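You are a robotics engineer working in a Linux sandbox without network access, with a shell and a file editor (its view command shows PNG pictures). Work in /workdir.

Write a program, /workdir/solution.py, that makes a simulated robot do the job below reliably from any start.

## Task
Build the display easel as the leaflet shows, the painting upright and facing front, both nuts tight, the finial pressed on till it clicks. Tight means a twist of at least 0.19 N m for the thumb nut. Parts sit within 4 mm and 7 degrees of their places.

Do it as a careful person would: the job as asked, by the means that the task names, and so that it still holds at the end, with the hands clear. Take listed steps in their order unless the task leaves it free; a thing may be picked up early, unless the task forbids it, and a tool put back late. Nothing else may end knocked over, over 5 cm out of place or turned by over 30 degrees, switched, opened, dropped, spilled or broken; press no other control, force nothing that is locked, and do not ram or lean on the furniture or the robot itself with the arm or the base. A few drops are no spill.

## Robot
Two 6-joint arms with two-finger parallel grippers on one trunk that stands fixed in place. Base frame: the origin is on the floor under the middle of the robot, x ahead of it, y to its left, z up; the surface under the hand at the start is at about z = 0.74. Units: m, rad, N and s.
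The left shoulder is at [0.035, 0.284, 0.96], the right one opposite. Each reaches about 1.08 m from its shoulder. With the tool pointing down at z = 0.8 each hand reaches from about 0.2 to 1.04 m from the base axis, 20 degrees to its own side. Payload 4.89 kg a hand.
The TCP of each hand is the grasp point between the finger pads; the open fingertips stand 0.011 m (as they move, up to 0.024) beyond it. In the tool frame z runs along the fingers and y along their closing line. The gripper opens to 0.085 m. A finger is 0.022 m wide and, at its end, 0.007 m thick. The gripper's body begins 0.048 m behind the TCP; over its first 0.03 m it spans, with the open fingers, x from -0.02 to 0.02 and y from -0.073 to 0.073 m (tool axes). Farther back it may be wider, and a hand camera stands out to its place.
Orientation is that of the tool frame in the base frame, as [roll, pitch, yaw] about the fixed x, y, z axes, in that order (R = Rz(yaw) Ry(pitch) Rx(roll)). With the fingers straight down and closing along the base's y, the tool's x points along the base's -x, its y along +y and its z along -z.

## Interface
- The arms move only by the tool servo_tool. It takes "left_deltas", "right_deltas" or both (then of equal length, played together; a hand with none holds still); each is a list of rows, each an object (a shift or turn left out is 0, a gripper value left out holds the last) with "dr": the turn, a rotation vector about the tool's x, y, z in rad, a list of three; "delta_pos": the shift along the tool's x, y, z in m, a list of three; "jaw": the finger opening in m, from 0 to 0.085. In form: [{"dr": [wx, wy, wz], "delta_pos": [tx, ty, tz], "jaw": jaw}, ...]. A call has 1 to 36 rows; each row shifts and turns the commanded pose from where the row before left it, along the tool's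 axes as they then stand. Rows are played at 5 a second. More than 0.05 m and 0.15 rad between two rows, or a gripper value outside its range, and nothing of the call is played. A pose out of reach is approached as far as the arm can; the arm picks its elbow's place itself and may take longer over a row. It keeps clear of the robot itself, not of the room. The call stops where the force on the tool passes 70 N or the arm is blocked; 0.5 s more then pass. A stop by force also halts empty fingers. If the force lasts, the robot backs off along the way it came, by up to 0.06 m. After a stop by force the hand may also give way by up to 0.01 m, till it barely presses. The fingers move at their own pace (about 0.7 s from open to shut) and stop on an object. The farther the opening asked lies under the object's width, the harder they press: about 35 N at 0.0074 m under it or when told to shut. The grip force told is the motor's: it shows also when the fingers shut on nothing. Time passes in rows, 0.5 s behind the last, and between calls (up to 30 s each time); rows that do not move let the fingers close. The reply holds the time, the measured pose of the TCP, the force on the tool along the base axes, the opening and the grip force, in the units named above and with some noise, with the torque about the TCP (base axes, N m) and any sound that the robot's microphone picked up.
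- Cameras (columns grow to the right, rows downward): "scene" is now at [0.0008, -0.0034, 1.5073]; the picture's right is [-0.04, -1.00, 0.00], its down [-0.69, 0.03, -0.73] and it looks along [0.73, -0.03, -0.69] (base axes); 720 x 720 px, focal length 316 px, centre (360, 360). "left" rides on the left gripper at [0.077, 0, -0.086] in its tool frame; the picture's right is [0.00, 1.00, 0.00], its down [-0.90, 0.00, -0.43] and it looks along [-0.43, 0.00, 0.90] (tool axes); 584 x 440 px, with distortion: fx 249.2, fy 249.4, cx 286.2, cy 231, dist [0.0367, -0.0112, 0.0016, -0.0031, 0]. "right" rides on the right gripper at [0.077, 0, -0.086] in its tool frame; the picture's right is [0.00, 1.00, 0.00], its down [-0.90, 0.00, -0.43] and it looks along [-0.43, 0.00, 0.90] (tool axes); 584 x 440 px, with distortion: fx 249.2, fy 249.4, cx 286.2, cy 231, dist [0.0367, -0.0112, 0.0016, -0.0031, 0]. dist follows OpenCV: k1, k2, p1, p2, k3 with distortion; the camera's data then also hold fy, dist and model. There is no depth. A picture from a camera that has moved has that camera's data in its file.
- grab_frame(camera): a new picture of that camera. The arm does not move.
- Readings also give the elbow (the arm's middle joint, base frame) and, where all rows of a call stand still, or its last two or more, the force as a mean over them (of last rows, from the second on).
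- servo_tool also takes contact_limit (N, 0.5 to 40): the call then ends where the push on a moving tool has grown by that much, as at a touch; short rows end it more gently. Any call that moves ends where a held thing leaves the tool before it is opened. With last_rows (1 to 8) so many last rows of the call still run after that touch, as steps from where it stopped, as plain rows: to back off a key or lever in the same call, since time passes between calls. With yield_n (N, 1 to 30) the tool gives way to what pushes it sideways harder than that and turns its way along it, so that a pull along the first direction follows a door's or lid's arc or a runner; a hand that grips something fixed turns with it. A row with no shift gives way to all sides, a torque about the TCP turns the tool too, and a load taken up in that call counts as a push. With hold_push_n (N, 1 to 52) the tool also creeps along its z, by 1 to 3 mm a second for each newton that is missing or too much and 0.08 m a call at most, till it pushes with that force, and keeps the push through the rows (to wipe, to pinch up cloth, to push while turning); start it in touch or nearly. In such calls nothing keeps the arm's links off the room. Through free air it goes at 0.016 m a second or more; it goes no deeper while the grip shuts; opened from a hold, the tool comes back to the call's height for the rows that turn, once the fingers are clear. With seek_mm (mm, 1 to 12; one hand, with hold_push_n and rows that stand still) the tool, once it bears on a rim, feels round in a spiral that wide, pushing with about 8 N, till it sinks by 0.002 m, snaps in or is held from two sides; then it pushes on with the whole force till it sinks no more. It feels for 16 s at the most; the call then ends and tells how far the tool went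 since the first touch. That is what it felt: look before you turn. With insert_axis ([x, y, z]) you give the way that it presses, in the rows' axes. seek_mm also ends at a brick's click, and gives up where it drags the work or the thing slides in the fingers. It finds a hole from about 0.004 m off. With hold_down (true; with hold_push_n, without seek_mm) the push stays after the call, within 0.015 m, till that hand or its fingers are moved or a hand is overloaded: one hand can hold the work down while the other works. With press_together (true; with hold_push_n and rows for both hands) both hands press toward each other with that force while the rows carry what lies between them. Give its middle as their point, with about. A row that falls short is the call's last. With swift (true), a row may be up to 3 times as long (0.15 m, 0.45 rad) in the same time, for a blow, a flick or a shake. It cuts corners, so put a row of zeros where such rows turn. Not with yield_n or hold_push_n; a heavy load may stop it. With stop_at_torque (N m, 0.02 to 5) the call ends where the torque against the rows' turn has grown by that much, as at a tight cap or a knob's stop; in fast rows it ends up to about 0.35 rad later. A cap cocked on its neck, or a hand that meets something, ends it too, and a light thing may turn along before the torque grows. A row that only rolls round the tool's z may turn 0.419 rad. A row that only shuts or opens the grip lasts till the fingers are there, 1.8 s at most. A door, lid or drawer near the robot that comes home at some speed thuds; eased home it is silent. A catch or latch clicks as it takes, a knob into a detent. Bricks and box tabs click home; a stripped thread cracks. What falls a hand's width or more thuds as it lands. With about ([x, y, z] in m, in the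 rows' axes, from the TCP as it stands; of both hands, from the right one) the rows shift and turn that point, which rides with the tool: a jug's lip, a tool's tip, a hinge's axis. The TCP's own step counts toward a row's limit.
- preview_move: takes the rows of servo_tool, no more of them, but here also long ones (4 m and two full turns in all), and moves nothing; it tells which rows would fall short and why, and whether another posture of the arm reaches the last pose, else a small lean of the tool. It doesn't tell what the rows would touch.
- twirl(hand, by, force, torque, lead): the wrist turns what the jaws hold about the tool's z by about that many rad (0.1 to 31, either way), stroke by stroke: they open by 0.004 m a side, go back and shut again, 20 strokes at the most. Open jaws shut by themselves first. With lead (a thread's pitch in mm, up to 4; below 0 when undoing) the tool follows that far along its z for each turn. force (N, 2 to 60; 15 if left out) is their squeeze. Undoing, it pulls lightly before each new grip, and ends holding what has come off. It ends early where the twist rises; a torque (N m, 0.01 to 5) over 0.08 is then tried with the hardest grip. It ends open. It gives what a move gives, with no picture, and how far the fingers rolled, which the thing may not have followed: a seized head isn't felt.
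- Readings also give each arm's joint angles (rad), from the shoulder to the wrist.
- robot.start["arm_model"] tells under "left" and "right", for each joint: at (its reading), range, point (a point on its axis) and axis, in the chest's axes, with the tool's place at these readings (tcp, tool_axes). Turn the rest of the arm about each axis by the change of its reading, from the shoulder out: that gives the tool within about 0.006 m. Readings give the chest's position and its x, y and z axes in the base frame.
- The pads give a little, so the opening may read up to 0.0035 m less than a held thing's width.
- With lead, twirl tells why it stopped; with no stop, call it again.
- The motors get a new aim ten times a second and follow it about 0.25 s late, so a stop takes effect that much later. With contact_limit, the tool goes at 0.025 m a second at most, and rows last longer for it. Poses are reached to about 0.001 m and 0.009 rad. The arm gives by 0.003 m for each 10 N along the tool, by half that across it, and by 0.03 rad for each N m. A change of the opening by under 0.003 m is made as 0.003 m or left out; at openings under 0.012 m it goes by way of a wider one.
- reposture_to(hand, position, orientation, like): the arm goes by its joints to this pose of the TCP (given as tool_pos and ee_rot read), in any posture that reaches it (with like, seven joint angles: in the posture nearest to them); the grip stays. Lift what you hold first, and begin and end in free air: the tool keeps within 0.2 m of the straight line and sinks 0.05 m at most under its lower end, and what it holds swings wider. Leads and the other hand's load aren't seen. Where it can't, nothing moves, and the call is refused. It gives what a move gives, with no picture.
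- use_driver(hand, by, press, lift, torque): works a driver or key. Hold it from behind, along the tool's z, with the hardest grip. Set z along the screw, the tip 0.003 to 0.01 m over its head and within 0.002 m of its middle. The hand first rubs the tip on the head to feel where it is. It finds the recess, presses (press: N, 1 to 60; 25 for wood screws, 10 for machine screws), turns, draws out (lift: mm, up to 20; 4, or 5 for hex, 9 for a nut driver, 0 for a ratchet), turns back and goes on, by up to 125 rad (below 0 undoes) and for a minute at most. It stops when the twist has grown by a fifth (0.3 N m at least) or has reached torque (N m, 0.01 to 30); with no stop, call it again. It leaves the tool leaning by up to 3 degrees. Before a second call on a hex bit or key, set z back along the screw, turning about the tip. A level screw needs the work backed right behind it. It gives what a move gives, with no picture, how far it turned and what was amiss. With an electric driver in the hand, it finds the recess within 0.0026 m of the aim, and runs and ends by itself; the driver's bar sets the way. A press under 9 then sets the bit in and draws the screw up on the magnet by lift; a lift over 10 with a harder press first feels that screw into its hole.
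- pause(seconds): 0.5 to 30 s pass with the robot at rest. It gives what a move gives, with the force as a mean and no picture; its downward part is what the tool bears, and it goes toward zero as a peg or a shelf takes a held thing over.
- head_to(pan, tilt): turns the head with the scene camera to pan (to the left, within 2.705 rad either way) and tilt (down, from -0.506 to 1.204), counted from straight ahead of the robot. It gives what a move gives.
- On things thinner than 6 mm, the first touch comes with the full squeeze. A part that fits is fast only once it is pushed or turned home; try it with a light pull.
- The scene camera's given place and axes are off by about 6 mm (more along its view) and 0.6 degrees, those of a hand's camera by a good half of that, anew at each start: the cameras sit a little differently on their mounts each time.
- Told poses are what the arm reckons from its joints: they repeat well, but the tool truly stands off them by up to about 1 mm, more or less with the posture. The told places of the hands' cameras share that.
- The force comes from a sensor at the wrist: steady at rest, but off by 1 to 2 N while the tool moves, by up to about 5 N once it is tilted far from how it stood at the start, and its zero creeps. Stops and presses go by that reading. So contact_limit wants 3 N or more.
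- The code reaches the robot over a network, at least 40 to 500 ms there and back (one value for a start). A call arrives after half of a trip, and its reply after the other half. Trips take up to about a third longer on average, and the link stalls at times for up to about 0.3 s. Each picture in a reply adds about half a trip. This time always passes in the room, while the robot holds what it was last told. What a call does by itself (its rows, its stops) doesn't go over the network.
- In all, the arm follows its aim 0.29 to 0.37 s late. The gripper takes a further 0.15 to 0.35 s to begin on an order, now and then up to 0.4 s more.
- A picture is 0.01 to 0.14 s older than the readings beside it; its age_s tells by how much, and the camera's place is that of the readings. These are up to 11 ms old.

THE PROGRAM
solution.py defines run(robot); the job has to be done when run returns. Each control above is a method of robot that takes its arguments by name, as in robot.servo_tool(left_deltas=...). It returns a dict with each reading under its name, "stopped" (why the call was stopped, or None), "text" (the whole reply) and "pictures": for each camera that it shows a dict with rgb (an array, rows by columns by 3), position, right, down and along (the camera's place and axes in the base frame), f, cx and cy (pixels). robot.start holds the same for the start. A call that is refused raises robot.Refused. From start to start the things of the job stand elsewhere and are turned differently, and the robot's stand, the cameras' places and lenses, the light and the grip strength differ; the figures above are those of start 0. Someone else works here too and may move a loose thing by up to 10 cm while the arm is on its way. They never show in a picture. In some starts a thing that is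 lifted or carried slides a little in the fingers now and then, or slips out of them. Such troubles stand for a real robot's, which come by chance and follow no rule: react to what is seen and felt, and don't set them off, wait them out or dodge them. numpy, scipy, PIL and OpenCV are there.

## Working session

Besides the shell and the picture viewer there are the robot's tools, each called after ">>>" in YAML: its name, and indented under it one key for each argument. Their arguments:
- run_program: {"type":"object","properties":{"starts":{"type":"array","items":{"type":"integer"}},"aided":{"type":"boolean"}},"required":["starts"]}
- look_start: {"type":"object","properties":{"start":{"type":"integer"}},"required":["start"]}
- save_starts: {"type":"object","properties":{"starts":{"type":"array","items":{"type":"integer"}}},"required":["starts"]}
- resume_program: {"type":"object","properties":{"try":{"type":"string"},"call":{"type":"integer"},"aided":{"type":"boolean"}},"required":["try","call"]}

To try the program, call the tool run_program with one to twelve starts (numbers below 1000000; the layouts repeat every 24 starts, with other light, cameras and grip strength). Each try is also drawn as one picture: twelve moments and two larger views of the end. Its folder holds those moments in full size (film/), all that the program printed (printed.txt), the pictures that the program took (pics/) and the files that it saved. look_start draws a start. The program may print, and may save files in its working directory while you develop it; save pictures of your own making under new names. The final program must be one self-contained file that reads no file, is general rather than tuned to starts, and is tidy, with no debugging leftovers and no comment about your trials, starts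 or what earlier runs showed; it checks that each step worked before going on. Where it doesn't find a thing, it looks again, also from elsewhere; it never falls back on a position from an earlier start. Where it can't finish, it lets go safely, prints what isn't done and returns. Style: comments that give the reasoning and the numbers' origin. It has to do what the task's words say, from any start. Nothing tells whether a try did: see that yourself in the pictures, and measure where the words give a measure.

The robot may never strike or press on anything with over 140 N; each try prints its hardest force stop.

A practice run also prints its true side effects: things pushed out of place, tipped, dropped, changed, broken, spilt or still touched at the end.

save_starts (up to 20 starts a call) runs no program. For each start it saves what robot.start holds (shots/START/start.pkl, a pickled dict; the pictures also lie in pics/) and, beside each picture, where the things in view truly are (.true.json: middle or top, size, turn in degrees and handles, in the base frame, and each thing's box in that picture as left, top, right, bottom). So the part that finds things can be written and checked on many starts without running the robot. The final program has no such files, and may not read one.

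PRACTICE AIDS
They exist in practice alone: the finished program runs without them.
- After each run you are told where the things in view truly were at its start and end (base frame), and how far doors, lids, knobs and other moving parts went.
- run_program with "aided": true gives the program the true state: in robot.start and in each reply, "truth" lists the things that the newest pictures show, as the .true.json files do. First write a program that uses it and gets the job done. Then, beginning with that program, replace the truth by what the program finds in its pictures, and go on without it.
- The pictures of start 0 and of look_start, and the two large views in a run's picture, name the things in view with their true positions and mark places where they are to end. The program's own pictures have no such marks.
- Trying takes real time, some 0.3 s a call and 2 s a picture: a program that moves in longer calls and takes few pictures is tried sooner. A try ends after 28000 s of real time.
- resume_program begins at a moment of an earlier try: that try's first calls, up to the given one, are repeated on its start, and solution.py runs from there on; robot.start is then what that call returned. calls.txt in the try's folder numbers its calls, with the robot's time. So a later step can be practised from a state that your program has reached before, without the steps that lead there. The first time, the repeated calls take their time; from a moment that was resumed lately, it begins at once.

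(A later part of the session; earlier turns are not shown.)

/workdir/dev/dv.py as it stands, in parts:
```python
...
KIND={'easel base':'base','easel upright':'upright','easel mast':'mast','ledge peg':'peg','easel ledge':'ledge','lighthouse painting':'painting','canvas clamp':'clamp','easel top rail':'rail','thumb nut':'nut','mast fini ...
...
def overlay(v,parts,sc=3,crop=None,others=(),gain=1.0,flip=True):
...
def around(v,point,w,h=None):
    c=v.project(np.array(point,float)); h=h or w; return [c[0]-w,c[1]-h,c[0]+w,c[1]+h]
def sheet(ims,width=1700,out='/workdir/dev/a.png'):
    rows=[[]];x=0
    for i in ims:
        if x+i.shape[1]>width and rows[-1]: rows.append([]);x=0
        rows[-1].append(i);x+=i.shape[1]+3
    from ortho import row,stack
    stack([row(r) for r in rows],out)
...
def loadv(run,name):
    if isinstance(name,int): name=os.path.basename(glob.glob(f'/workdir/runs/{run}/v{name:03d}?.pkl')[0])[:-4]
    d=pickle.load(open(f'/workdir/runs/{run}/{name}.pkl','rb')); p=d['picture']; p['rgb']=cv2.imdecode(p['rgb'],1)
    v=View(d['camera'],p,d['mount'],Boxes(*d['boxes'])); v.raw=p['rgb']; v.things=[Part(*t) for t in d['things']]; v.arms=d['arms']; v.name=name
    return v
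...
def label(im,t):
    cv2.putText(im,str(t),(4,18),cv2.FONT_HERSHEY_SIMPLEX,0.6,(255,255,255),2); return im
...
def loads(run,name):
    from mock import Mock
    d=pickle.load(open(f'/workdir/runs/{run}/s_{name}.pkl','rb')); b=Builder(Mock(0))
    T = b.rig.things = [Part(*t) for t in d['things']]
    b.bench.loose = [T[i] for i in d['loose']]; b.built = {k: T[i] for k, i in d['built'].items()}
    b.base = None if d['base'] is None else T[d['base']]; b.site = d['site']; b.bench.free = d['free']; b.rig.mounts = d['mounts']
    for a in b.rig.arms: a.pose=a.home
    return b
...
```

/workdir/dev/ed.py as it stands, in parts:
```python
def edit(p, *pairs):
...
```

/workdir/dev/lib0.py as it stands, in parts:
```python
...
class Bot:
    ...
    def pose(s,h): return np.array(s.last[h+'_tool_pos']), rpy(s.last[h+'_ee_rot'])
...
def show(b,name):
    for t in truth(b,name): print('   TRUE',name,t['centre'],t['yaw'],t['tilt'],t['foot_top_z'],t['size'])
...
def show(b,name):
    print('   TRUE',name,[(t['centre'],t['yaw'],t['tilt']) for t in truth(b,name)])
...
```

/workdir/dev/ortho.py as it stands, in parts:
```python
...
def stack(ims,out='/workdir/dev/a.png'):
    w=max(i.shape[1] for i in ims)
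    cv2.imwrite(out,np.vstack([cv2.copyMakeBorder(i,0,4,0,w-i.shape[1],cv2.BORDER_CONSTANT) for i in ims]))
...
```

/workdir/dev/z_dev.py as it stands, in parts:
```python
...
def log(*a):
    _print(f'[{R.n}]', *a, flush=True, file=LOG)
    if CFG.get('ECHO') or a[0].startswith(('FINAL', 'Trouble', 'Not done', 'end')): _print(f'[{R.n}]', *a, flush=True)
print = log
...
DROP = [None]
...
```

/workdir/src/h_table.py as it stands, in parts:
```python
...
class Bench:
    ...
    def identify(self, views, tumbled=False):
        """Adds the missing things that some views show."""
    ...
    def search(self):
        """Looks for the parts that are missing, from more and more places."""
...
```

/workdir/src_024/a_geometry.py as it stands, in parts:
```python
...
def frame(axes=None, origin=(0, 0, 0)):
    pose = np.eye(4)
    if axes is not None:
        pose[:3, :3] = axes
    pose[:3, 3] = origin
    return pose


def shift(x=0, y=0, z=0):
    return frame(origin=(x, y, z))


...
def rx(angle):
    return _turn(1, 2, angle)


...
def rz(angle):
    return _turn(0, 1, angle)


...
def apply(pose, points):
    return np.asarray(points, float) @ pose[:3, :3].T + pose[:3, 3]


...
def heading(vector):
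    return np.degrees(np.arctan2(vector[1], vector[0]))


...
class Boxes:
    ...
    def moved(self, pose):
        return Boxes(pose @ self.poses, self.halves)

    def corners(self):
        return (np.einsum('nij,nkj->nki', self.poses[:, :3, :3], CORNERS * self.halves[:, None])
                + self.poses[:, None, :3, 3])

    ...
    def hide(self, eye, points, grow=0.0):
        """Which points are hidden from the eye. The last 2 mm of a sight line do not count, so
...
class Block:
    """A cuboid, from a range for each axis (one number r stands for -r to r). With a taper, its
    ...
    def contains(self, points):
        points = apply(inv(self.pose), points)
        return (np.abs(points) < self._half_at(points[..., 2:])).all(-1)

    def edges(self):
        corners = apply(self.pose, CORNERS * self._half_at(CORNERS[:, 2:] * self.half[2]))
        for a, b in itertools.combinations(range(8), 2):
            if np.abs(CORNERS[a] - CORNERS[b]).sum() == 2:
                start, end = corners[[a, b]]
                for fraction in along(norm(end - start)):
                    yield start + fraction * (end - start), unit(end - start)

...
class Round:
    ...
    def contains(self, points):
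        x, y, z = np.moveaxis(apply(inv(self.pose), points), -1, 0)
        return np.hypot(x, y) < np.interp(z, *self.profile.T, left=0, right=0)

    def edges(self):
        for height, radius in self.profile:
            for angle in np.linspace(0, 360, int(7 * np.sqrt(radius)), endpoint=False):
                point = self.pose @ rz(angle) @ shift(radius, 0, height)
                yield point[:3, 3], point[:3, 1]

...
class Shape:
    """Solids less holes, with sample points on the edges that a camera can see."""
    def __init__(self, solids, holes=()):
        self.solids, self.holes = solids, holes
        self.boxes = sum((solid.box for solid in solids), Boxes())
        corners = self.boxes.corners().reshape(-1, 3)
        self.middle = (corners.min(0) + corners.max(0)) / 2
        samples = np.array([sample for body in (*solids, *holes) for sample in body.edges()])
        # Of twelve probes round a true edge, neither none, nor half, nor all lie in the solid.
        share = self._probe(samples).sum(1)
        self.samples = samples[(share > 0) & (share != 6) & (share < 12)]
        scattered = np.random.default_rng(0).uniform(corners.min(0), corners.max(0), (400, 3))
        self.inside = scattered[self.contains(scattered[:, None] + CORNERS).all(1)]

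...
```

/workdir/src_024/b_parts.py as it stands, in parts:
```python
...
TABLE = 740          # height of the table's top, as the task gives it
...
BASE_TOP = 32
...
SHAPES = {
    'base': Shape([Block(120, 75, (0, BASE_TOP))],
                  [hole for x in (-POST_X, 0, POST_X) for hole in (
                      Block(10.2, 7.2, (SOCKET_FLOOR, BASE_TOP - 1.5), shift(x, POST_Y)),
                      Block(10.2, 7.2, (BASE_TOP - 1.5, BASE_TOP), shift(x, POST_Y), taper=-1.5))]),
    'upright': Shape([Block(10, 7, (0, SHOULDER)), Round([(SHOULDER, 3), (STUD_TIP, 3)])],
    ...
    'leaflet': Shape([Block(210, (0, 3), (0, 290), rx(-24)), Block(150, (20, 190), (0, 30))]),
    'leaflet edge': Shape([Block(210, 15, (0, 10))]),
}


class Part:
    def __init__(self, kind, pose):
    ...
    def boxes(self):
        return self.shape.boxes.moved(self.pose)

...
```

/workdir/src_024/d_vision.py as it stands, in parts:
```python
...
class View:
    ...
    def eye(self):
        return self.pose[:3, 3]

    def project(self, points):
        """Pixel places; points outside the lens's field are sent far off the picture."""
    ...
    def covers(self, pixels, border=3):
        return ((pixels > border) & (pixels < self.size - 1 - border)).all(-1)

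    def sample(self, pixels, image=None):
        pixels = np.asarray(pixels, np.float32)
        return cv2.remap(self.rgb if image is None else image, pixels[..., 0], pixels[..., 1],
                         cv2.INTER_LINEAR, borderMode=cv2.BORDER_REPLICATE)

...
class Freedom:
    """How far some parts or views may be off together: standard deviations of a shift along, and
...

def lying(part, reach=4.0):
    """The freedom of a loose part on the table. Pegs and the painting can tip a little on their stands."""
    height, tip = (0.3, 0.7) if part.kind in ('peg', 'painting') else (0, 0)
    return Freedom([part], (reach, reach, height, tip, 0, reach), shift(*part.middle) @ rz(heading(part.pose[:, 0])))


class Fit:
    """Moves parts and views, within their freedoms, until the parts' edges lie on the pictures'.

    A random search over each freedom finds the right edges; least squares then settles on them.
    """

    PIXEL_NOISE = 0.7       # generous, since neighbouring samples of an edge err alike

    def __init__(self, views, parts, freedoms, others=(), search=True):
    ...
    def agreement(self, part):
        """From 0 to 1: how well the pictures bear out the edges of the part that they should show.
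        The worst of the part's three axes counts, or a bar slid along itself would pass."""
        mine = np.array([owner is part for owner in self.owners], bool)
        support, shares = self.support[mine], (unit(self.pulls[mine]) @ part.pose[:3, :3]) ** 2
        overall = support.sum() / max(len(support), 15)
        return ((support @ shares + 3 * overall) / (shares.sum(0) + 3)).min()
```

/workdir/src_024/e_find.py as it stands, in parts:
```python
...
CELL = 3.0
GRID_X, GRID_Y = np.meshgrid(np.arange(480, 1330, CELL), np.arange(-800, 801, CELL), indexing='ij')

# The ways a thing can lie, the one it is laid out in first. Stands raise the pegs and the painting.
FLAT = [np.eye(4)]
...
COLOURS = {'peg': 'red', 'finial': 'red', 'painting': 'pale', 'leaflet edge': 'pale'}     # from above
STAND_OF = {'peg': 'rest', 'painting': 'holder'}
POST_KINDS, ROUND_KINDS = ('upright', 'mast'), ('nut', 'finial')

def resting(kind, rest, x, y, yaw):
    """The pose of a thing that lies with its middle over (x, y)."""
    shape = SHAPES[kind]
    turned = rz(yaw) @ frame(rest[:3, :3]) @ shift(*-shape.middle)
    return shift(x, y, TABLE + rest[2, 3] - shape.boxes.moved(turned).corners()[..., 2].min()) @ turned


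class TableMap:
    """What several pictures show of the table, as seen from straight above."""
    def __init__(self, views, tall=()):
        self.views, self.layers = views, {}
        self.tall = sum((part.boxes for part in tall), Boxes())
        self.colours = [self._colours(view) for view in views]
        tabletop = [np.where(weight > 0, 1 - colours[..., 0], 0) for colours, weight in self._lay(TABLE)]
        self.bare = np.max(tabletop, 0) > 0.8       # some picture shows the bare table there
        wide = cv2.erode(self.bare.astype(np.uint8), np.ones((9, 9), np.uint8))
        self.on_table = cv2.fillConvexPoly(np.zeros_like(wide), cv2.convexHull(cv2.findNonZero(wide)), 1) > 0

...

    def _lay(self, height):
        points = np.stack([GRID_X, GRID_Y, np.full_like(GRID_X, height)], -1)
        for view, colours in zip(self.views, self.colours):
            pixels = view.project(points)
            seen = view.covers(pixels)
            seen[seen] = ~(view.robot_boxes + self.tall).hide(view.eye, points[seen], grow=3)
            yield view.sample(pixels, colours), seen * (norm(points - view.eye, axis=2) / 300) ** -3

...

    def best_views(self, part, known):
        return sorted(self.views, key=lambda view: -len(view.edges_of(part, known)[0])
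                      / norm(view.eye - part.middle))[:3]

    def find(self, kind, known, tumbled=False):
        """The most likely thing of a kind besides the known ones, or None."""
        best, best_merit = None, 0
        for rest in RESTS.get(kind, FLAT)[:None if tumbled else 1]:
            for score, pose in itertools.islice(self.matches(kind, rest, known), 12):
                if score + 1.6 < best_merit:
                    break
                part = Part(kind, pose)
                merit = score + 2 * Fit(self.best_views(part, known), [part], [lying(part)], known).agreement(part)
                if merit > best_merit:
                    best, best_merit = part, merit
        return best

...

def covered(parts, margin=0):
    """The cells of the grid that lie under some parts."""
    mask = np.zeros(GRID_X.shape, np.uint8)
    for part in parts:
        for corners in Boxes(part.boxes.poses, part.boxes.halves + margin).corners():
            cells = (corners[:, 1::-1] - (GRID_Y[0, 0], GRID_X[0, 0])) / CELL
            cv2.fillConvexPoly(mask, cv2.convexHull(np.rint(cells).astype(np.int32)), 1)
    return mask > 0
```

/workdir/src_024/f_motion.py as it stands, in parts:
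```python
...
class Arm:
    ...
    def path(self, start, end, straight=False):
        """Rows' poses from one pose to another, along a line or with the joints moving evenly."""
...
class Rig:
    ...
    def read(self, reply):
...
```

>>> run_program:
  starts: [14,15,16,17]
  aided: true

```text
start 14: the program ran to its end; ended at 841 s after 406 calls; force stops 0; side effects: hf ledge on the floor; picture: runs/025_start14/film.png
truly, at the start (base frame, m): easel base middle [0.865, 0.042, 0.756], turned -173.0 degrees; easel upright middle [0.758, 0.277, 0.747], turned -75.0 degrees; easel upright middle [0.879, 0.354, 0.747], turned -94.0 degrees; easel mast middle [0.849, 0.403, 0.747], turned -88.0 degrees; ledge peg middle [0.88, -0.22, 0.751], turned -90.0 degrees; ledge peg middle [0.88, -0.268, 0.751], turned -90.0 degrees; easel ledge middle [0.721, -0.125, 0.751], turned 170.0 degrees; lighthouse painting middle [0.969, -0.207, 0.797], turned -83.0 degrees; canvas clamp middle [0.669, 0.135, 0.752], turned -52.0 degrees; easel top rail middle [0.735, -0.313, 0.746], turned 124.0 degrees; thumb nut middle [0.772, 0.515, 0.747], turned 56.0 degrees; thumb nut middle [0.732, 0.459, 0.747], turned -114.0 degrees; mast finial middle [1.053, 0.402, 0.754], turned -115.0 degrees; peg rest middle [0.875, -0.245, 0.745], turned -90.0 degrees; canvas holder middle [0.969, -0.207, 0.752], turned -83.0 degrees
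truly, at the end (base frame, m): easel base middle [0.72, 0.059, 0.756], turned -90.0 degrees; easel upright middle [0.753, 0.241, 0.747], turned -93.0 degrees; easel upright middle [0.929, -0.056, 0.747], turned 47.0 degrees; easel mast middle [0.911, 0.258, 0.747], turned 85.0 degrees; ledge peg middle [0.884, -0.168, 0.747], turned 108.0 degrees; ledge peg middle [0.845, -0.159, 0.747], turned 96.0 degrees; easel ledge middle [0.146, 0.216, 0.011], turned -36.0 degrees; lighthouse painting middle [0.799, -0.074, 0.777], turned -94.0 degrees; canvas clamp middle [0.869, 0.174, 0.752], turned -89.0 degrees; easel top rail middle [0.809, -0.132, 0.746], turned -167.0 degrees; thumb nut middle [0.799, 0.361, 0.747], turned 47.0 degrees; thumb nut middle [0.756, 0.418, 0.747], turned -117.0 degrees; mast finial middle [1.034, 0.318, 0.752], turned 152.0 degrees; peg rest middle [0.876, -0.242, 0.745], turned -90.0 degrees
[406] FINAL 
[406] end t=835 cpu=156

start 15: the program ran to its end; ended at 925 s after 435 calls; force stops 0; side effects: none; picture: runs/025_start15/film.png
truly, at the start (base frame, m): easel base middle [0.898, 0.029, 0.756], turned 86.0 degrees; easel upright middle [0.799, 0.196, 0.747], turned -91.0 degrees; easel upright middle [0.832, 0.248, 0.747], turned -96.0 degrees; easel mast middle [0.741, 0.308, 0.747], turned -90.0 degrees; ledge peg middle [0.893, -0.344, 0.751], turned -65.0 degrees; ledge peg middle [0.914, -0.387, 0.751], turned -65.0 degrees; easel ledge middle [0.719, -0.347, 0.751], turned 41.0 degrees; lighthouse painting middle [1.011, -0.232, 0.797], turned -91.0 degrees; canvas clamp middle [0.9, -0.173, 0.752], turned 38.0 degrees; easel top rail middle [0.677, -0.031, 0.746], turned 87.0 degrees;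 thumb nut middle [0.721, 0.365, 0.747], turned 53.0 degrees; thumb nut middle [0.776, 0.373, 0.747], turned -118.0 degrees; mast finial middle [0.953, 0.395, 0.754], turned -123.0 degrees; peg rest middle [0.9, -0.368, 0.745], turned -65.0 degrees; canvas holder middle [1.011, -0.232, 0.752], turned -91.0 degrees
truly, at the end (base frame, m): easel base middle [0.71, 0.019, 0.756], turned -91.0 degrees; easel upright middle [0.935, 0.095, 0.75], turned 134.0 degrees; easel upright middle [0.737, 0.45, 0.747], turned -90.0 degrees; easel mast middle [0.873, 0.158, 0.747], turned 72.0 degrees; ledge peg middle [0.903, -0.319, 0.747], turned -77.0 degrees; ledge peg middle [1.048, 0.01, 0.747], turned 122.0 degrees; easel ledge middle [0.729, -0.347, 0.751], turned 40.0 degrees; lighthouse painting middle [0.839, -0.042, 0.791], turned -90.0 degrees; canvas clamp middle [0.835, -0.193, 0.752], turned -41.0 degrees; easel top rail middle [0.76, -0.057, 0.778], turned 63.0 degrees; thumb nut middle [0.737, 0.01, 0.779], turned 116.0 degrees; thumb nut middle [0.75, 0.13, 0.779], turned 148.0 degrees; mast finial middle [0.756, 0.038, 0.786], turned -179.0 degrees; peg rest middle [0.9, -0.368, 0.745], turned -65.0 degrees
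[435] FINAL 
[435] end t=920 cpu=148

start 16: the program ran to its end; ended at 831 s after 356 calls; force stops 0; side effects: none; picture: runs/025_start16/film.png
truly, at the start (base frame, m): easel base middle [0.881, 0.024, 0.756], turned 175.0 degrees; easel upright middle [0.734, 0.188, 0.747], turned -87.0 degrees; easel upright middle [0.847, 0.241, 0.747], turned -96.0 degrees; easel mast middle [0.757, 0.31, 0.747], turned -79.0 degrees; ledge peg middle [0.772, -0.267, 0.751], turned -97.0 degrees; ledge peg middle [0.766, -0.315, 0.751], turned -97.0 degrees; easel ledge middle [1.014, -0.448, 0.751], turned 173.0 degrees; lighthouse painting middle [0.985, -0.303, 0.797], turned -75.0 degrees; canvas clamp middle [0.644, -0.095, 0.752], turned -3.0 degrees; easel top rail middle [0.841, -0.144, 0.746], turned 16.0 degrees; thumb nut middle [0.651, 0.39, 0.747], turned -94.0 degrees; thumb nut middle [0.818, 0.392, 0.747], turned 101.0 degrees; mast finial middle [0.93, 0.367, 0.754], turned -67.0 degrees; peg rest middle [0.765, -0.291, 0.745], turned -97.0 degrees
truly, at the end (base frame, m): 
[123] Trouble left upright no way to move the upright
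[124] Trouble mast no way to move the mast
[356] FINAL 
[356] end t=826 cpu=137

start 17: the program ran to its end; ended at 927 s after 351 calls; force stops 0; side effects: hf clamp on the floor; picture: runs/025_start17/film.png
truly, at the start (base frame, m): easel base middle [0.778, -0.026, 0.756], turned 94.0 degrees; easel upright middle [0.767, 0.129, 0.747], turned -89.0 degrees; easel upright middle [0.775, 0.184, 0.747], turned -82.0 degrees; easel mast middle [0.75, 0.279, 0.747], turned -99.0 degrees; ledge peg middle [0.964, -0.358, 0.751], turned -93.0 degrees; ledge peg middle [0.961, -0.405, 0.751], turned -93.0 degrees; easel ledge middle [0.719, -0.47, 0.751], turned -98.0 degrees; lighthouse painting middle [0.985, -0.24, 0.797], turned -79.0 degrees; canvas clamp middle [0.724, -0.222, 0.752], turned -166.0 degrees; easel top rail middle [0.807, -0.347, 0.746], turned -90.0 degrees; thumb nut middle [0.754, 0.343, 0.747], turned -13.0 degrees; thumb nut middle [0.977, 0.244, 0.747], turned -88.0 degrees; mast finial middle [0.943, 0.291, 0.754], turned -59.0 degrees; peg rest middle [0.958, -0.382, 0.745], turned -93.0 degrees; canvas holder middle [0.985, -0.24, 0.752], turned -79.0 degrees
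truly, at the end (base frame, m): easel base middle [0.71, 0.017, 0.756], turned -90.0 degrees; easel upright middle [0.861, 0.354, 0.75], turned 31.0 degrees; easel upright middle [0.909, 0.175, 0.75], turned -4.0 degrees; easel mast middle [0.805, 0.23, 0.75], turned 31.0 degrees; ledge peg middle [0.898, -0.276, 0.747], turned 78.0 degrees; ledge peg middle [0.954, -0.386, 0.751], turned -91.0 degrees; easel ledge middle [0.751, -0.371, 0.751], turned -97.0 degrees; lighthouse painting middle [0.697, 0.002, 0.78], turned -88.0 degrees; canvas clamp middle [0.158, 0.414, 0.012], turned -76.0 degrees; easel top rail middle [0.809, -0.347, 0.746], turned -90.0 degrees; thumb nut middle [0.786, 0.262, 0.747], turned -52.0 degrees; thumb nut middle [0.739, 0.115, 0.779], turned 166.0 degrees; mast finial middle [0.972, 0.246, 0.754], turned -59.0 degrees
[156] Trouble mast no way to move the mast
[351] FINAL 
[351] end t=922 cpu=878
```

```bash
cd /workdir; for s in 14 15 16 17; do echo "=== $s"; grep -E "FORCED|moved|found|FAILED|Trouble|left the" runs/025_start$s/log.txt | sed -e 's/  */ /g' -e 's/easel //' -e 's/calls.*//' | cut -c1-130; done
```

```text
=== 14
[71] FORCED DROP upright row 20 at [777. 158. 971.]
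[74] moved upright [924. 93. 747.] yaw -115.0 tilt 90 [ 0. 14.]
[82] found upright e[-1,1,0] [ 0. -1. 0.] 
[92] FORCED DROP mast row 8 at [901. 313. 825.]
[94] moved mast [889. 298. 747.] yaw 88.0 tilt 90 [ 0. 14.]
[102] found mast e[0,1,0] [ 0. -1. 0.] 
[112] FORCED DROP upright row 19 at [815. 0. 983.]
[114] moved upright [929. -56. 747.] yaw 47.0 tilt 90 [ 0. 14.]
[122] found upright e[0,0,0] [ 0. -1. 0.] 
[145] FORCED DROP upright row 4 at [772. 232. 795.]
[147] moved upright [754. 244. 747.] yaw -91.0 tilt 90 [ 0. 14.]
[155] found upright e[-1,0,0] [ 0. -1. 0.] 
[165] FORCED DROP mast row 8 at [918. 220. 822.]
[167] moved upright [753. 241. 747.] yaw -93.0 tilt 90 [ 0. 14.]
[167] moved mast [911. 258. 747.] yaw 85.0 tilt 90 [ 0. 14.]
[175] found mast e[0,0,0] [ 0. -1. 0.] 
[185] FORCED DROP ledge row 11 at [ 739. 52. 1008.]
[187] moved ledge [146. 216. 11.] yaw -36.0 tilt 0 [-740. -718.]
[219] FAILED not found: ledge
[239] found clamp e[-1,0,0] [0. 0. 1.] 
[249] FORCED DROP rail row 18 at [814. -94. 897.]
[251] moved top rail [ 809. -131. 746.] yaw -168.0 tilt 0 [ 0. 12.]
[259] found rail e[0,0,0] [0. 0. 1.] 
[269] FORCED DROP nut row 10 at [795. 317. 886.]
[271] moved thumb nut [799. 361. 747.] yaw 47.0 tilt 0 [ 0. 14.]
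[279] found nut e[0,0,0] [0. 0. 1.] 
[289] FORCED DROP peg row 7 at [ 792. -131. 808.]
[291] moved ledge peg [ 843. -164. 747.] yaw 77.0 tilt 86 [-7. 20.]
[299] found peg e[-1,1,-1] [-0. -0.1 1. ] 
[309] FORCED DROP finial row 3 at [1036. 360. 804.]
[311] moved mast finial [1034. 318. 752.] yaw 152.0 tilt 79 [-7. 31.]
[319] found finial e[-3,1,2] [0. 0. 1.] 
[329] FORCED DROP nut row 5 at [773. 383. 803.]
[331] moved thumb nut [756. 418. 747.] yaw -117.0 tilt 0 [ 0. 14.]
[339] found nut e[-1,1,0] [0. 0. 1.] 
[349] FORCED DROP peg row 5 at [ 843. -100. 791.]
[351] moved ledge peg [ 884. -168. 747.] yaw 108.0 tilt 86 [-4. 17.]
[351] moved ledge peg [ 845. -159. 747.] yaw 96.0 tilt 86 [-6. 20.]
[351] moved peg rest [ 876. -242. 745.] yaw -90.0 tilt 0 [ 0. 11.]
[359] found peg e[-1,1,-1] [ 0. -0.1 1. ] 
[371] FORCED DROP painting row 8 at [811. -8. 876.]
[373] moved lighthouse painting [799. -74. 777.] yaw -94.0 tilt 167 [10. 65.]
[405] FAILED not found: painting
=== 15
[68] FORCED DROP upright row 5 at [856. 229. 814.]
[70] moved upright [845. 241. 747.] yaw -97.0 tilt 90 [ 0. 14.]
[78] found upright e[1,1,0] [ 0. -1. 0.] 
[83] moved mast [803. 297. 747.] yaw -90.0 tilt 90 [ 0. 14.]
[91] found mast e[0,1,0] [ 0. -1. 0.] 
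[101] FORCED DROP upright row 5 at [801. 196. 886.]
[103] moved upright [801. 208. 747.] yaw -86.0 tilt 90 [ 0. 14.]
[111] found upright e[0,1,0] [ 0. -1. 0.] 
[134] FORCED DROP upright row 16 at [ 790. 103. 1060.]
[136] moved upright [936. 105. 750.] yaw -147.0 tilt 90 [ 0. 20.]
[136] moved upright [737. 450. 747.] yaw -90.0 tilt 90 [ 0. 14.]
[144] found upright e[1,0,0] [-1. -0. 0.] 
[154] FORCED DROP mast row 12 at [862. 139. 872.]
[156] moved upright [935. 95. 750.] yaw 134.0 tilt 90 [ 0. 20.]
[156] moved mast [873. 158. 747.] yaw 72.0 tilt 90 [ 0. 14.]
[164] found mast e[0,0,0] [ 0. -1. 0.] 
[174] FORCED DROP ledge row 3 at [ 738. -329. 781.]
[176] moved ledge [ 729. -347. 751.] yaw 40.0 tilt 0 [ 0. 22.]
[184] found ledge e[0,0,0] [0. 0. 1.] 
[194] FORCED DROP clamp row 16 at [825. -39. 920.]
[196] moved canvas clamp [ 822. -185. 758.] yaw -26.0 tilt 164 [-1. 38.]
[204] found clamp e[1,1,-6] [ 0. 0. -1.] 
[214] FORCED DROP rail row 9 at [754. -28. 956.]
[216] moved canvas clamp [ 835. -193. 752.] yaw -41.0 tilt 180 [ 0. 24.]
[216] moved top rail [760. -57. 778.] yaw 63.0 tilt 0 [32. 44.]
[248] FAILED not found: rail
[258] FORCED DROP nut row 18 at [743. 114. 987.]
[260] moved thumb nut [750. 130. 779.] yaw 148.0 tilt 0 [32. 46.]
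[268] found nut e[-72,-561,-32] [0. 0. 1.] 
[278] FORCED DROP peg row 7 at [ 831. -218. 804.]
[280] moved ledge peg [ 903. -319. 747.] yaw -77.0 tilt 86 [-4. 18.]
[288] found peg e[0,1,-1] [-0. -0.1 1. ] 
[298] FORCED DROP finial row 19 at [ 742. 24. 1018.]
[300] moved mast finial [756. 38. 786.] yaw -179.0 tilt 0 [32. 60.]
[332] FAILED not found: finial
[342] FORCED DROP nut row 17 at [751. -36. 979.]
[344] moved thumb nut [737. 10. 779.] yaw 116.0 tilt 180 [32. 46.]
[376] FAILED not found: nut
[386] FORCED DROP peg row 14 at [823. -85. 795.]
[388] moved ledge peg [1048. 10. 747.] yaw 122.0 tilt 86 [-4. 18.]
[412] found peg e[0,-1,0] [ 0. -0. 1.] 
[424] FORCED DROP painting row 9 at [788. -23. 879.]
[426] moved lighthouse painting [839. -42. 791.] yaw -90.0 tilt 90 [ 0. 102.]
[434] found painting e[0,1,0] [ 0. -0. 1.] 
=== 16
[72] FORCED DROP upright row 12 at [788. 161. 868.]
[75] moved upright [776. 165. 747.] yaw -92.0 tilt 90 [ 0. 14.]
[83] found upright e[-2,1,0] [ 0. -1. 0.] 
[93] FORCED DROP mast row 16 at [809. 79. 947.]
[95] moved mast [877. 93. 754.] yaw 53.0 tilt 94 [-1. 30.]
[103] found mast e[-3,-2,-7] [ 0. -1. 0.] 
[113] FORCED DROP upright row 18 at [802. -45. 976.]
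[115] moved upright [976. 103. 761.] yaw 20.0 tilt 97 [-3. 44.]
[115] moved mast [879. 95. 755.] yaw 54.0 tilt 94 [-1. 30.]
[123] found upright e[-95,-1,-14] [ 0. -1. 0.] 
[123] Trouble left upright no way to move the upright
[124] found upright e[-95,-1,-14] [ 0. -1. 0.] 
[124] Trouble mast no way to move the mast
[125] found upright e[-95,-1,-14] [ 0. -1. 0.] 
[135] FORCED DROP ledge row 4 at [ 725. -403. 796.]
[137] moved ledge [ 697. -435. 751.] yaw -95.0 tilt 0 [ 0. 22.]
[145] found ledge e[1,1,0] [0. 0. 1.] 
[155] FORCED DROP clamp row 11 at [ 727. 15. 1008.]
[157] moved canvas clamp [708. -11. 784.] yaw -96.0 tilt 0 [32. 56.]
[165] found clamp e[247,-316,-18] [0. 1. 0.] 
[175] FORCED DROP rail row 15 at [ 739. 19. 1007.]
[177] moved mast [882. 99. 755.] yaw 52.0 tilt 94 [-1. 31.]
[177] moved top rail [833. 24. 756.] yaw 99.0 tilt 114 [ 0. 32.]
[209] FAILED not found: rail
[219] FORCED DROP nut row 3 at [673. 366. 787.]
[221] moved thumb nut [655. 387. 747.] yaw -99.0 tilt 0 [ 0. 14.]
[229] found nut e[-2,1,0] [0. 0. 1.] 
[239] FORCED DROP peg row 6 at [ 730. -182. 809.]
[241] moved ledge peg [ 770. -263. 755.] yaw -93.0 tilt 102 [-2. 32.]
[241] moved ledge peg [ 727. -259. 758.] yaw -80.0 tilt 108 [-3. 40.]
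[241] moved peg rest [ 766. -288. 745.] yaw -97.0 tilt 0 [ 0. 11.]
[273] FAILED not found: peg
[283] FORCED DROP finial row 4 at [914. 304. 816.]
[285] moved mast finial [881. 378. 754.] yaw 141.0 tilt 137 [-7. 34.]
[293] found finial e[-3,-1,0] [0. 0. 1.] 
[303] FORCED DROP nut row 14 at [795. 45. 936.]
[305] moved thumb nut [816. 393. 767.] yaw 102.0 tilt 0 [20. 34.]
[313] found nut e[-3,0,0] [0. 0. 1.] 
[323] FORCED DROP peg row 13 at [687. 85. 843.]
[333] found peg e[-10,48,-11] [-0. -0.1 1. ] 
[345] FORCED DROP painting row 10 at [842. -94. 884.]
[355] found painting e[-93,160,-6] [-0. 0. 1.] 
=== 17
[73] FORCED DROP upright row 5 at [766. 373. 813.]
[75] moved upright [740. 430. 747.] yaw -71.0 tilt 90 [ 0. 14.]
[83] found upright e[0,1,0] [ 0. -1. 0.] 
[93] FORCED DROP mast row 9 at [814. 194. 833.]
[95] moved mast [805. 230. 750.] yaw 72.0 tilt 90 [ 0. 20.]
[103] found mast e[1,-1,0] [-1. -0. 0.] 
[113] FORCED DROP upright row 16 at [852. 253. 854.]
[115] moved upright [861. 354. 750.] yaw 31.0 tilt 90 [ 0. 20.]
[115] moved mast finial [972. 246. 754.] yaw -59.0 tilt 0 [ 0. 28.]
[123] found upright e[2,0,0] [-1. -0. 0.] 
[133] FORCED DROP upright row 19 at [828. 103. 936.]
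[135] moved upright [909. 175. 750.] yaw -4.0 tilt 90 [ 0. 20.]
[143] found upright e[1,0,0] [-1. -0. 0.] 
[156] Trouble mast no way to move the mast
[158] moved thumb nut [713. 200. 747.] yaw 157.0 tilt 0 [ 0. 14.]
[158] found upright e[1,0,0] [-1. -0. 0.] 
[168] FORCED DROP ledge row 8 at [ 784. -326. 841.]
[170] moved ledge [ 751. -371. 751.] yaw -97.0 tilt 0 [ 0. 22.]
[178] found ledge e[0,-1,0] [0. 0. 1.] 
[188] FORCED DROP clamp row 16 at [ 729. 11. 1013.]
[190] moved ledge peg [ 961. -405. 751.] yaw -93.0 tilt 90 [ 2. 21.]
[190] moved canvas clamp [158. 414. 12.] yaw -76.0 tilt 180 [-740. -716.]
[198] found clamp e[613,-727,754] [ 0. -1. 0.] 
[235] FAILED not found: clamp
[245] FORCED DROP nut row 8 at [739. 108. 980.]
[247] moved ledge peg [ 961. -405. 751.] yaw -93.0 tilt 90 [ 2. 21.]
[247] moved canvas clamp [158. 414. 12.] yaw -76.0 tilt 180 [-740. -716.]
[247] moved thumb nut [739. 115. 779.] yaw 166.0 tilt 0 [32. 46.]
[255] found nut e[39,-455,-32] [0. 0. 1.] 
[265] FORCED DROP peg row 9 at [ 838. -231. 810.]
[267] moved ledge peg [ 898. -276. 747.] yaw 78.0 tilt 86 [-4. 17.]
[275] found peg e[-1,0,-1] [ 0. -0.1 1. ] 
[288] found finial e[1,0,0] [0. 0. 1.] 
[298] FORCED DROP nut row 7 at [800. 212. 836.]
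[300] moved thumb nut [786. 262. 747.] yaw -52.0 tilt 0 [ 0. 14.]
[308] found nut e[1,0,0] [0. 0. 1.] 
[318] FORCED DROP peg row 4 at [ 946. -338. 778.]
[320] moved ledge peg [ 954. -386. 751.] yaw -91.0 tilt 90 [ 1. 21.]
[328] found peg e[-1,-1,0] [ 0. -0. 1.] 
[340] FORCED DROP painting row 12 at [731. 10. 897.]
[342] moved lighthouse painting [697. 2. 780.] yaw -88.0 tilt 180 [32. 49.]
[350] found painting e[330,-195,17] [ 0. -0. 1.] 
```

```bash
cd /workdir/dev; cat > drops.py <<'E'
from dv import *
import json,re,warnings; warnings.filterwarnings("ignore")
def cases(runs):
    for run in runs:
        L=open(f'/workdir/runs/{run}/log.txt').read().split('\n'); kind=None
        for i,l in enumerate(L):
            m=re.search(r'FORCED DROP (\w+)',l)
            if m: kind=m[1]
            m=re.search(r'\[(\d+)\] == done drop(\d+)',l)
            if m and kind:
                end=next(int(re.match(r'\[(\d+)',x)[1]) for x in L[i+1:] if 'found' in x or 'FAILED' in x)
                yield run,int(m[2]),kind,int(m[1]),end; kind=None
def load(case):
    run,n,kind,c0,c1=case; b=loads(run,f'drop{n}')
    ns=sorted(int(os.path.basename(f)[1:4]) for f in glob.glob(f'/workdir/runs/{run}/v*.pkl')); V=[loadv(run,k) for k in ns if c0<k<=c1]
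    V=[v for v in V if v.camera!='scene']+[v for v in V if v.camera=='scene'][:1]
    T=[t for t in json.load(open(f'/workdir/runs/{run}/truth_{n}.json')) if KIND.get(t['name'])==kind]
    same=[p for p in b.rig.things if p.kind==kind]
    t=max(T,key=lambda t:min([norm(np.array(t['centre'])*1000-p.middle) for p in same]+[1e4])) if T else None
    return b,V,t
ALL=list(cases([os.path.basename(r) for r in sorted(glob.glob('/workdir/runs/025_*'))]))
def get(run,n): return [c for c in ALL if c[0].endswith(str(run)) and c[1]==n][0]
def tilt_of(p): return np.degrees(np.arccos(p.pose[2,1 if p.kind in('peg','painting') else 2]))
if __name__=='__main__':
  for case in ALL[int(sys.argv[1])::int(sys.argv[2])]:
    b,V,t=load(case); t0=time.time(); kind=case[2]
    b.bench.missing=[kind]; b.bench.identify(V,tumbled=True); p=None if b.bench.missing else b.bench.loose[-1]
    s=f"{case[0][-2:]}/{case[1]} {kind} v{len(V)} "+(f"z{t['centre'][2]*1000-740:.0f} t{t['tilt']}" if t else 'unseen')
    if p:
        e=p.middle-np.array(t['centre'])*1000 if t else p.middle
        a=Fit(TableMap(V).best_views(p,b.rig.things),[p],[lying(p,1)],b.rig.things).agreement(p)
        s+=f" -> e{e.round().astype(int).tolist()} t{tilt_of(p):.0f} a{a:.2f}"+(' BAD' if norm(e)>3.5 else '')
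    else: s+=' -> NONE'
    print(s,f'{time.time()-t0:.0f}s',flush=True)
E
cat > t.py <<'E'
from drops import *
ims=[]
for run,n in ((16,2),(16,7),(15,7),(15,8),(15,10),(16,6),(16,9),(16,10),(14,10),(15,6)):
    c=get(run,n); b,V,t=load(c); pt=np.array(t['centre'])*1000
    v=min([v for v in V if v.covers(v.project(pt),30) and not v.robot_boxes.hide(v.eye,pt[None]).any()] or V,key=lambda v:norm(v.eye-pt))
    ims.append(label(overlay(v,[],1.6,around(v,pt,105,90)),f'{run}/{n} {c[2]}'))
sheet(ims,1750)
E
export OMP_NUM_THREADS=1 OPENBLAS_NUM_THREADS=1; python t.py
```

```text
(no output)
```

View /workdir/dev/a.png

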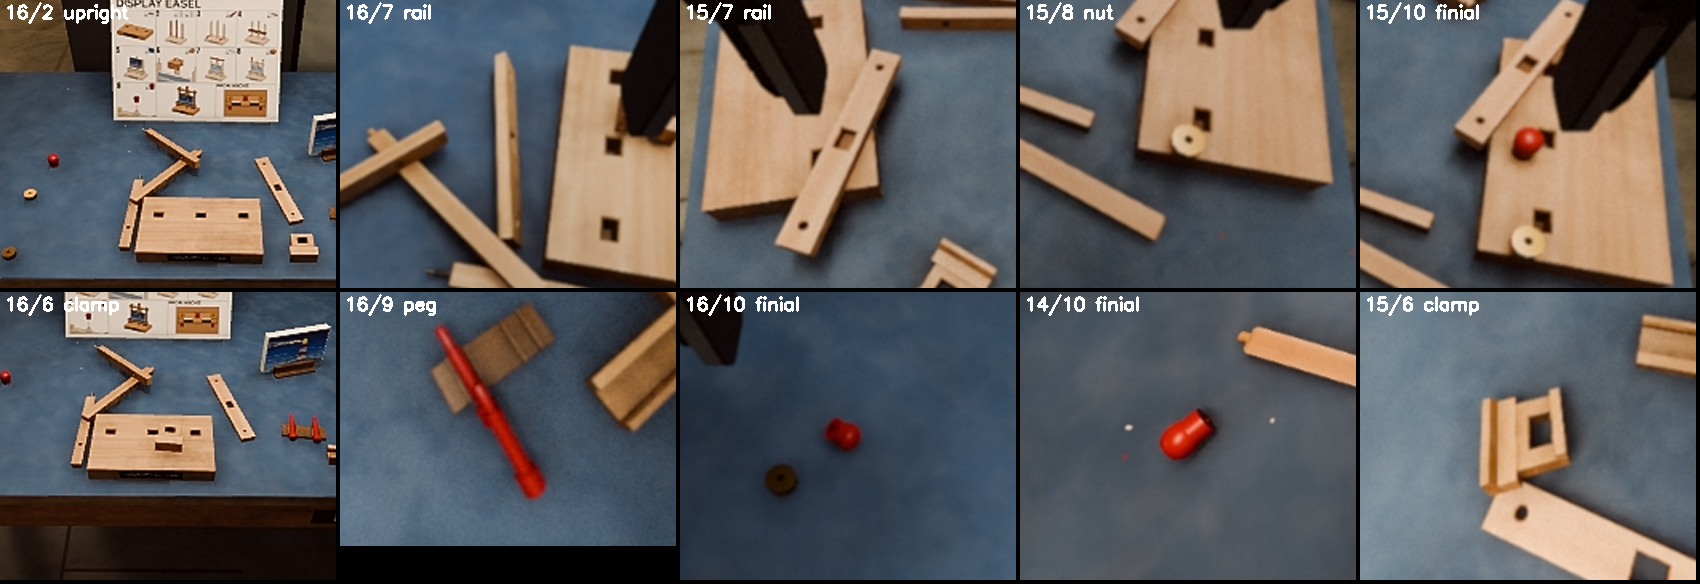

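```bash
cd /workdir; cat > dev/t.py <<'E'
from ed import edit
edit('/workdir/src/d_vision.py',
(("def lying(","class Fit:"),'''def lying(part, reach=4.0, propped=False):
    """The freedom of a loose part on the table. Pegs and the painting can tip a little on their
    stands, and a part that has fallen may be propped up on another by a finger's width."""
    height, tip, roll = (0.3, 0.7, 0) if part.kind in STANDS else (0, 0, 0)
    if propped:
        height, tip, roll = 1.5 * reach, *[min(12, 150 * reach / part.shape.radius)] * 2
    return Freedom([part], (reach, reach, height, tip, roll, reach), shift(*part.middle) @ rz(heading(part.pose[:, 0])))


'''))
edit('/workdir/src/a_geometry.py',("        self.middle = (corners.min(0) + corners.max(0)) / 2\n","        self.middle = (corners.min(0) + corners.max(0)) / 2\n        self.radius = norm(corners - self.middle, axis=1).max()\n"))
edit('/workdir/src/b_parts.py',("""    'leaflet edge': Shape([Block(210, 15, (0, 10))]),
}
""","""    'leaflet edge': Shape([Block(210, 15, (0, 10))]),
}
STANDS = {'peg': 'rest', 'painting': 'holder'}
POST_KINDS, ROUND_KINDS = ('upright', 'mast'), ('nut', 'finial')
"""))
edit('/workdir/src/e_find.py',
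(("# The ways a thing can lie","def resting"),'''# The ways a thing can lie on the table, the handiest first, and how it lies on its stand.
FLAT = [np.eye(4)]
POST_RESTS = [rx(-90), rx(-90) @ rz(90)]
FOUR_SIDES = [rx(angle) for angle in (0, 90, -90, 180)]
RESTS = {'upright': POST_RESTS, 'mast': POST_RESTS, 'peg': [rx(-3.3)], 'ledge': FOUR_SIDES, 'clamp': FOUR_SIDES,
         'rail': FOUR_SIDES[:2], 'nut': [rx(angle) for angle in (0, 90, 180)],
         'finial': [rx(angle) for angle in (0, 79, 135, 180)]}
ON_STAND = {'peg': shift(z=3), 'painting': shift(z=6)}
COLOURS = {'peg': 'red', 'finial': 'red', 'painting': 'pale', 'leaflet edge': 'pale'}     # from above


'''),
("""    shape = SHAPES[kind]
    turned = rz(yaw) @ frame(rest[:3, :3]) @ shift(*-shape.middle)
    return shift(x, y, TABLE + rest[2, 3] - shape.boxes.moved(turned).corners()[..., 2].min()) @ turned
""","""    shape = SHAPES[kind]
    turned = rz(yaw) @ frame(rest[:3, :3]) @ shift(*-shape.middle)
    return shift(x, y, TABLE + rest[2, 3] - apply(turned, shape.hull)[:, 2].min()) @ turned
"""),
("self._lay(TABLE)]","self._lay(TABLE, self.colours)]"),
(("    def _lay(self","    def best_views"),'''    def _lay(self, height, images):
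        """An image of each view as it falls on a level plane, and its weight: near views count for more."""
        points = np.stack([GRID_X, GRID_Y, np.full_like(GRID_X, height)], -1)
        for view, image in zip(self.views, images):
            if (view, height) not in self.laid:
                pixels = view.project(points)
                seen = view.covers(pixels)
                seen[seen] = ~(view.robot_boxes + self.tall).hide(view.eye, points[seen], grow=3)
                self.laid[view, height] = pixels, seen * (norm(points - view.eye, axis=2) / 300) ** -3
            pixels, weight = self.laid[view, height]
            yield view.sample(pixels, image), weight

    def _blend(self, height, images, feature=np.asarray):
        laid = [(feature(image), weight[..., None]) for image, weight in self._lay(8 * round(height / 8), images)]
        return sum(image * weight for image, weight in laid) / (sum(weight for _, weight in laid) + 1e-6)

    def by_colour(self, model, known):
        """The part's colour has to fill its footprint, but not a band round it. Blur makes things
        look about 2 mm larger on each side."""
        height = model.boxes.corners()[..., 2].max() if model.kind == 'painting' else model.middle[2] + 3
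        warm, red, pale = np.moveaxis(self._blend(height, self.colours), -1, 0)
        layer = {'warm': warm * (1 - red), 'red': red, 'pale': pale}[COLOURS.get(model.kind, 'warm')]
        free = ~covered([part for part in known if part.kind != STANDS.get(model.kind)], margin=4)
        distance = footprint_distance(model)
        inner, band = distance <= 2, (distance > 3) & (distance < 9)
        template = coarse((inner / inner.sum() - band / band.sum()) * CELL ** 2)
        # Squaring damps the side faces, which only some of the pictures show.
        return self._matches(model, (free * layer ** 2)[..., None], lambda yaw: turned(template, yaw), free)

    def by_outline(self, model, known):
        """For what has fallen on the base, where colour does not tell: the edges of the part's top
        fall on the same cells in all pictures."""
        height = model.boxes.corners()[..., 2].max()
        base = [part for part in known if part.kind == 'base']
        free = ~covered(known, margin=4) | covered(base, margin=-6)
        field = self._blend(height, [np.log(view.rgb + 10) for view in self.views], edge_field)
        footprint = coarse(footprint_distance(model) == 0)

        def template(yaw):
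            outline = edge_field(turned(footprint, yaw))
            return outline / norm(outline, axis=2).sum()

        return self._matches(model, free[..., None] * field, template, covered(base, margin=model.shape.radius / 2))

    def _matches(self, model, layers, template, allowed):
        """Scores and poses at which a template fits some layers, best first."""
        spins = model.kind in ROUND_KINDS and abs(model.pose[2, 2]) > 0.9
        yaws = np.arange(0, 1 if spins else 360, 5 if model.shape.radius > 65 else 10)
        layers = cv2.split(layers.astype(np.float32))
        scores = np.array([sum(cv2.filter2D(layer, -1, kernel) for layer, kernel in zip(layers, cv2.split(template(yaw))))
                           for yaw in yaws]) * (allowed & self.on_table)
        while True:
            turn, row, column = np.unravel_index(scores.argmax(), scores.shape)
            x, y, score = GRID_X[row, column], GRID_Y[row, column], scores[turn, row, column]
            if score < 0.2:
                return
            yield score, shift(x, y) @ rz(yaws[turn]) @ model.pose
            alike = np.abs((yaws - yaws[turn] + 180) % 360 - 180) < 50
            scores[alike[:, None, None] & (np.hypot(GRID_X - x, GRID_Y - y) < 20 + model.shape.radius / 2)] = 0

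'''),
("self.views, self.layers = views, {}","self.views, self.laid = views, {}"),
(("    def find(self","def covered("),'''    def agreement(self, part, known, reach=1.0, propped=False):
        """Settles a part on the views that show it best."""
        return Fit(self.best_views(part, known), [part], [lying(part, reach, propped)], known).agreement(part)

    def find(self, kind, known, fallen=False):
        """The most likely thing of a kind besides the known ones, or None. One that may have fallen
        is looked for on all its sides, and also propped up or on the base."""
        rests = RESTS.get(kind, FLAT)
        ways = [(self.by_colour, ON_STAND.get(kind, rests[0]), False)]
        if fallen:
            ways += [(method, shift(z=height) @ rest, propped) for rest in rests for method, height, propped in (
                (self.by_colour, 0, False), (self.by_colour, 7, True),
                (self.by_outline, BASE_TOP, False), (self.by_outline, BASE_TOP / 2, True))]
        best, best_merit = None, 0
        for method, rest, propped in ways:
            for score, pose in itertools.islice(method(Part(kind, resting(kind, rest, 0, 0, 0)), known), 12):
                if score + 1.6 < best_merit:
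                    break
                part = Part(kind, pose)
                for reach in (4, 2)[:1 + propped]:
                    merit = score + 2 * self.agreement(part, known, reach, propped) - 0.2 * propped
                if merit > best_merit:
                    best, best_merit = part, merit
        return best

    def find_leaflet(self, known):
        """The leaflet leans back from the long bright strip that its lower edge makes."""
        for _, pose in self.by_colour(Part('leaflet edge', shift(z=TABLE)), known):
            if pose[0, 1] > 0.7:        # it faces the robot
                return Part('leaflet', pose @ shift(y=-15))
        return None


def footprint_distance(model):
    """The distance from a part's footprint, in a square round it, mm by mm."""
    count = int(CELL) * (2 * int(model.shape.radius / CELL) + 9)
    places = np.moveaxis(np.mgrid[:count, :count], 0, -1) - (count - 1) / 2
    heights = model.boxes.corners()[..., 2]
    outside = np.ones((count, count), np.uint8)
    for z, solid in itertools.product(np.linspace(heights.min(), heights.max(), 7)[1:-1], model.shape.solids):
        outside[solid.contains(apply(inv(model.pose), np.insert(places, 2, z, -1)))] = 0
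    return cv2.distanceTransform(outside, cv2.DIST_L2, 3)


def coarse(image):
    return cv2.resize(image.astype(np.float32), None, fx=1 / CELL, fy=1 / CELL, interpolation=cv2.INTER_AREA)


def turned(image, yaw):
    middle = (len(image) - 1) / 2
    return cv2.warpAffine(image, cv2.getRotationMatrix2D((middle, middle), float(yaw), 1), image.shape)


def edge_field(image):
    """Edges as vectors of length 0 to 1. Their angles are doubled, so that it does not matter which side is lighter."""
    down, across = np.gradient(np.atleast_3d(image), axis=(0, 1))
    field = np.stack([down ** 2 - across ** 2, 2 * down * across], -1).mean(2)
    return field / (norm(field, axis=2, keepdims=True) + 0.05 ** 2)


'''))
edit('/workdir/src/a_geometry.py',("        scattered = np.random","        self.hull = np.array([point for solid in solids for point, _ in solid.edges()])\n        scattered = np.random"))
E
cd dev; python t.py; cd ../src; sed -i 's/STAND_OF/STANDS/g' *.py ../dev/mock.py; grep -n "hull" *.py
```

```text
a_geometry.py:231:        self.hull = np.array([point for solid in solids for point, _ in solid.edges()])
e_find.py:25:    return shift(x, y, TABLE + rest[2, 3] - apply(turned, shape.hull)[:, 2].min()) @ turned
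```

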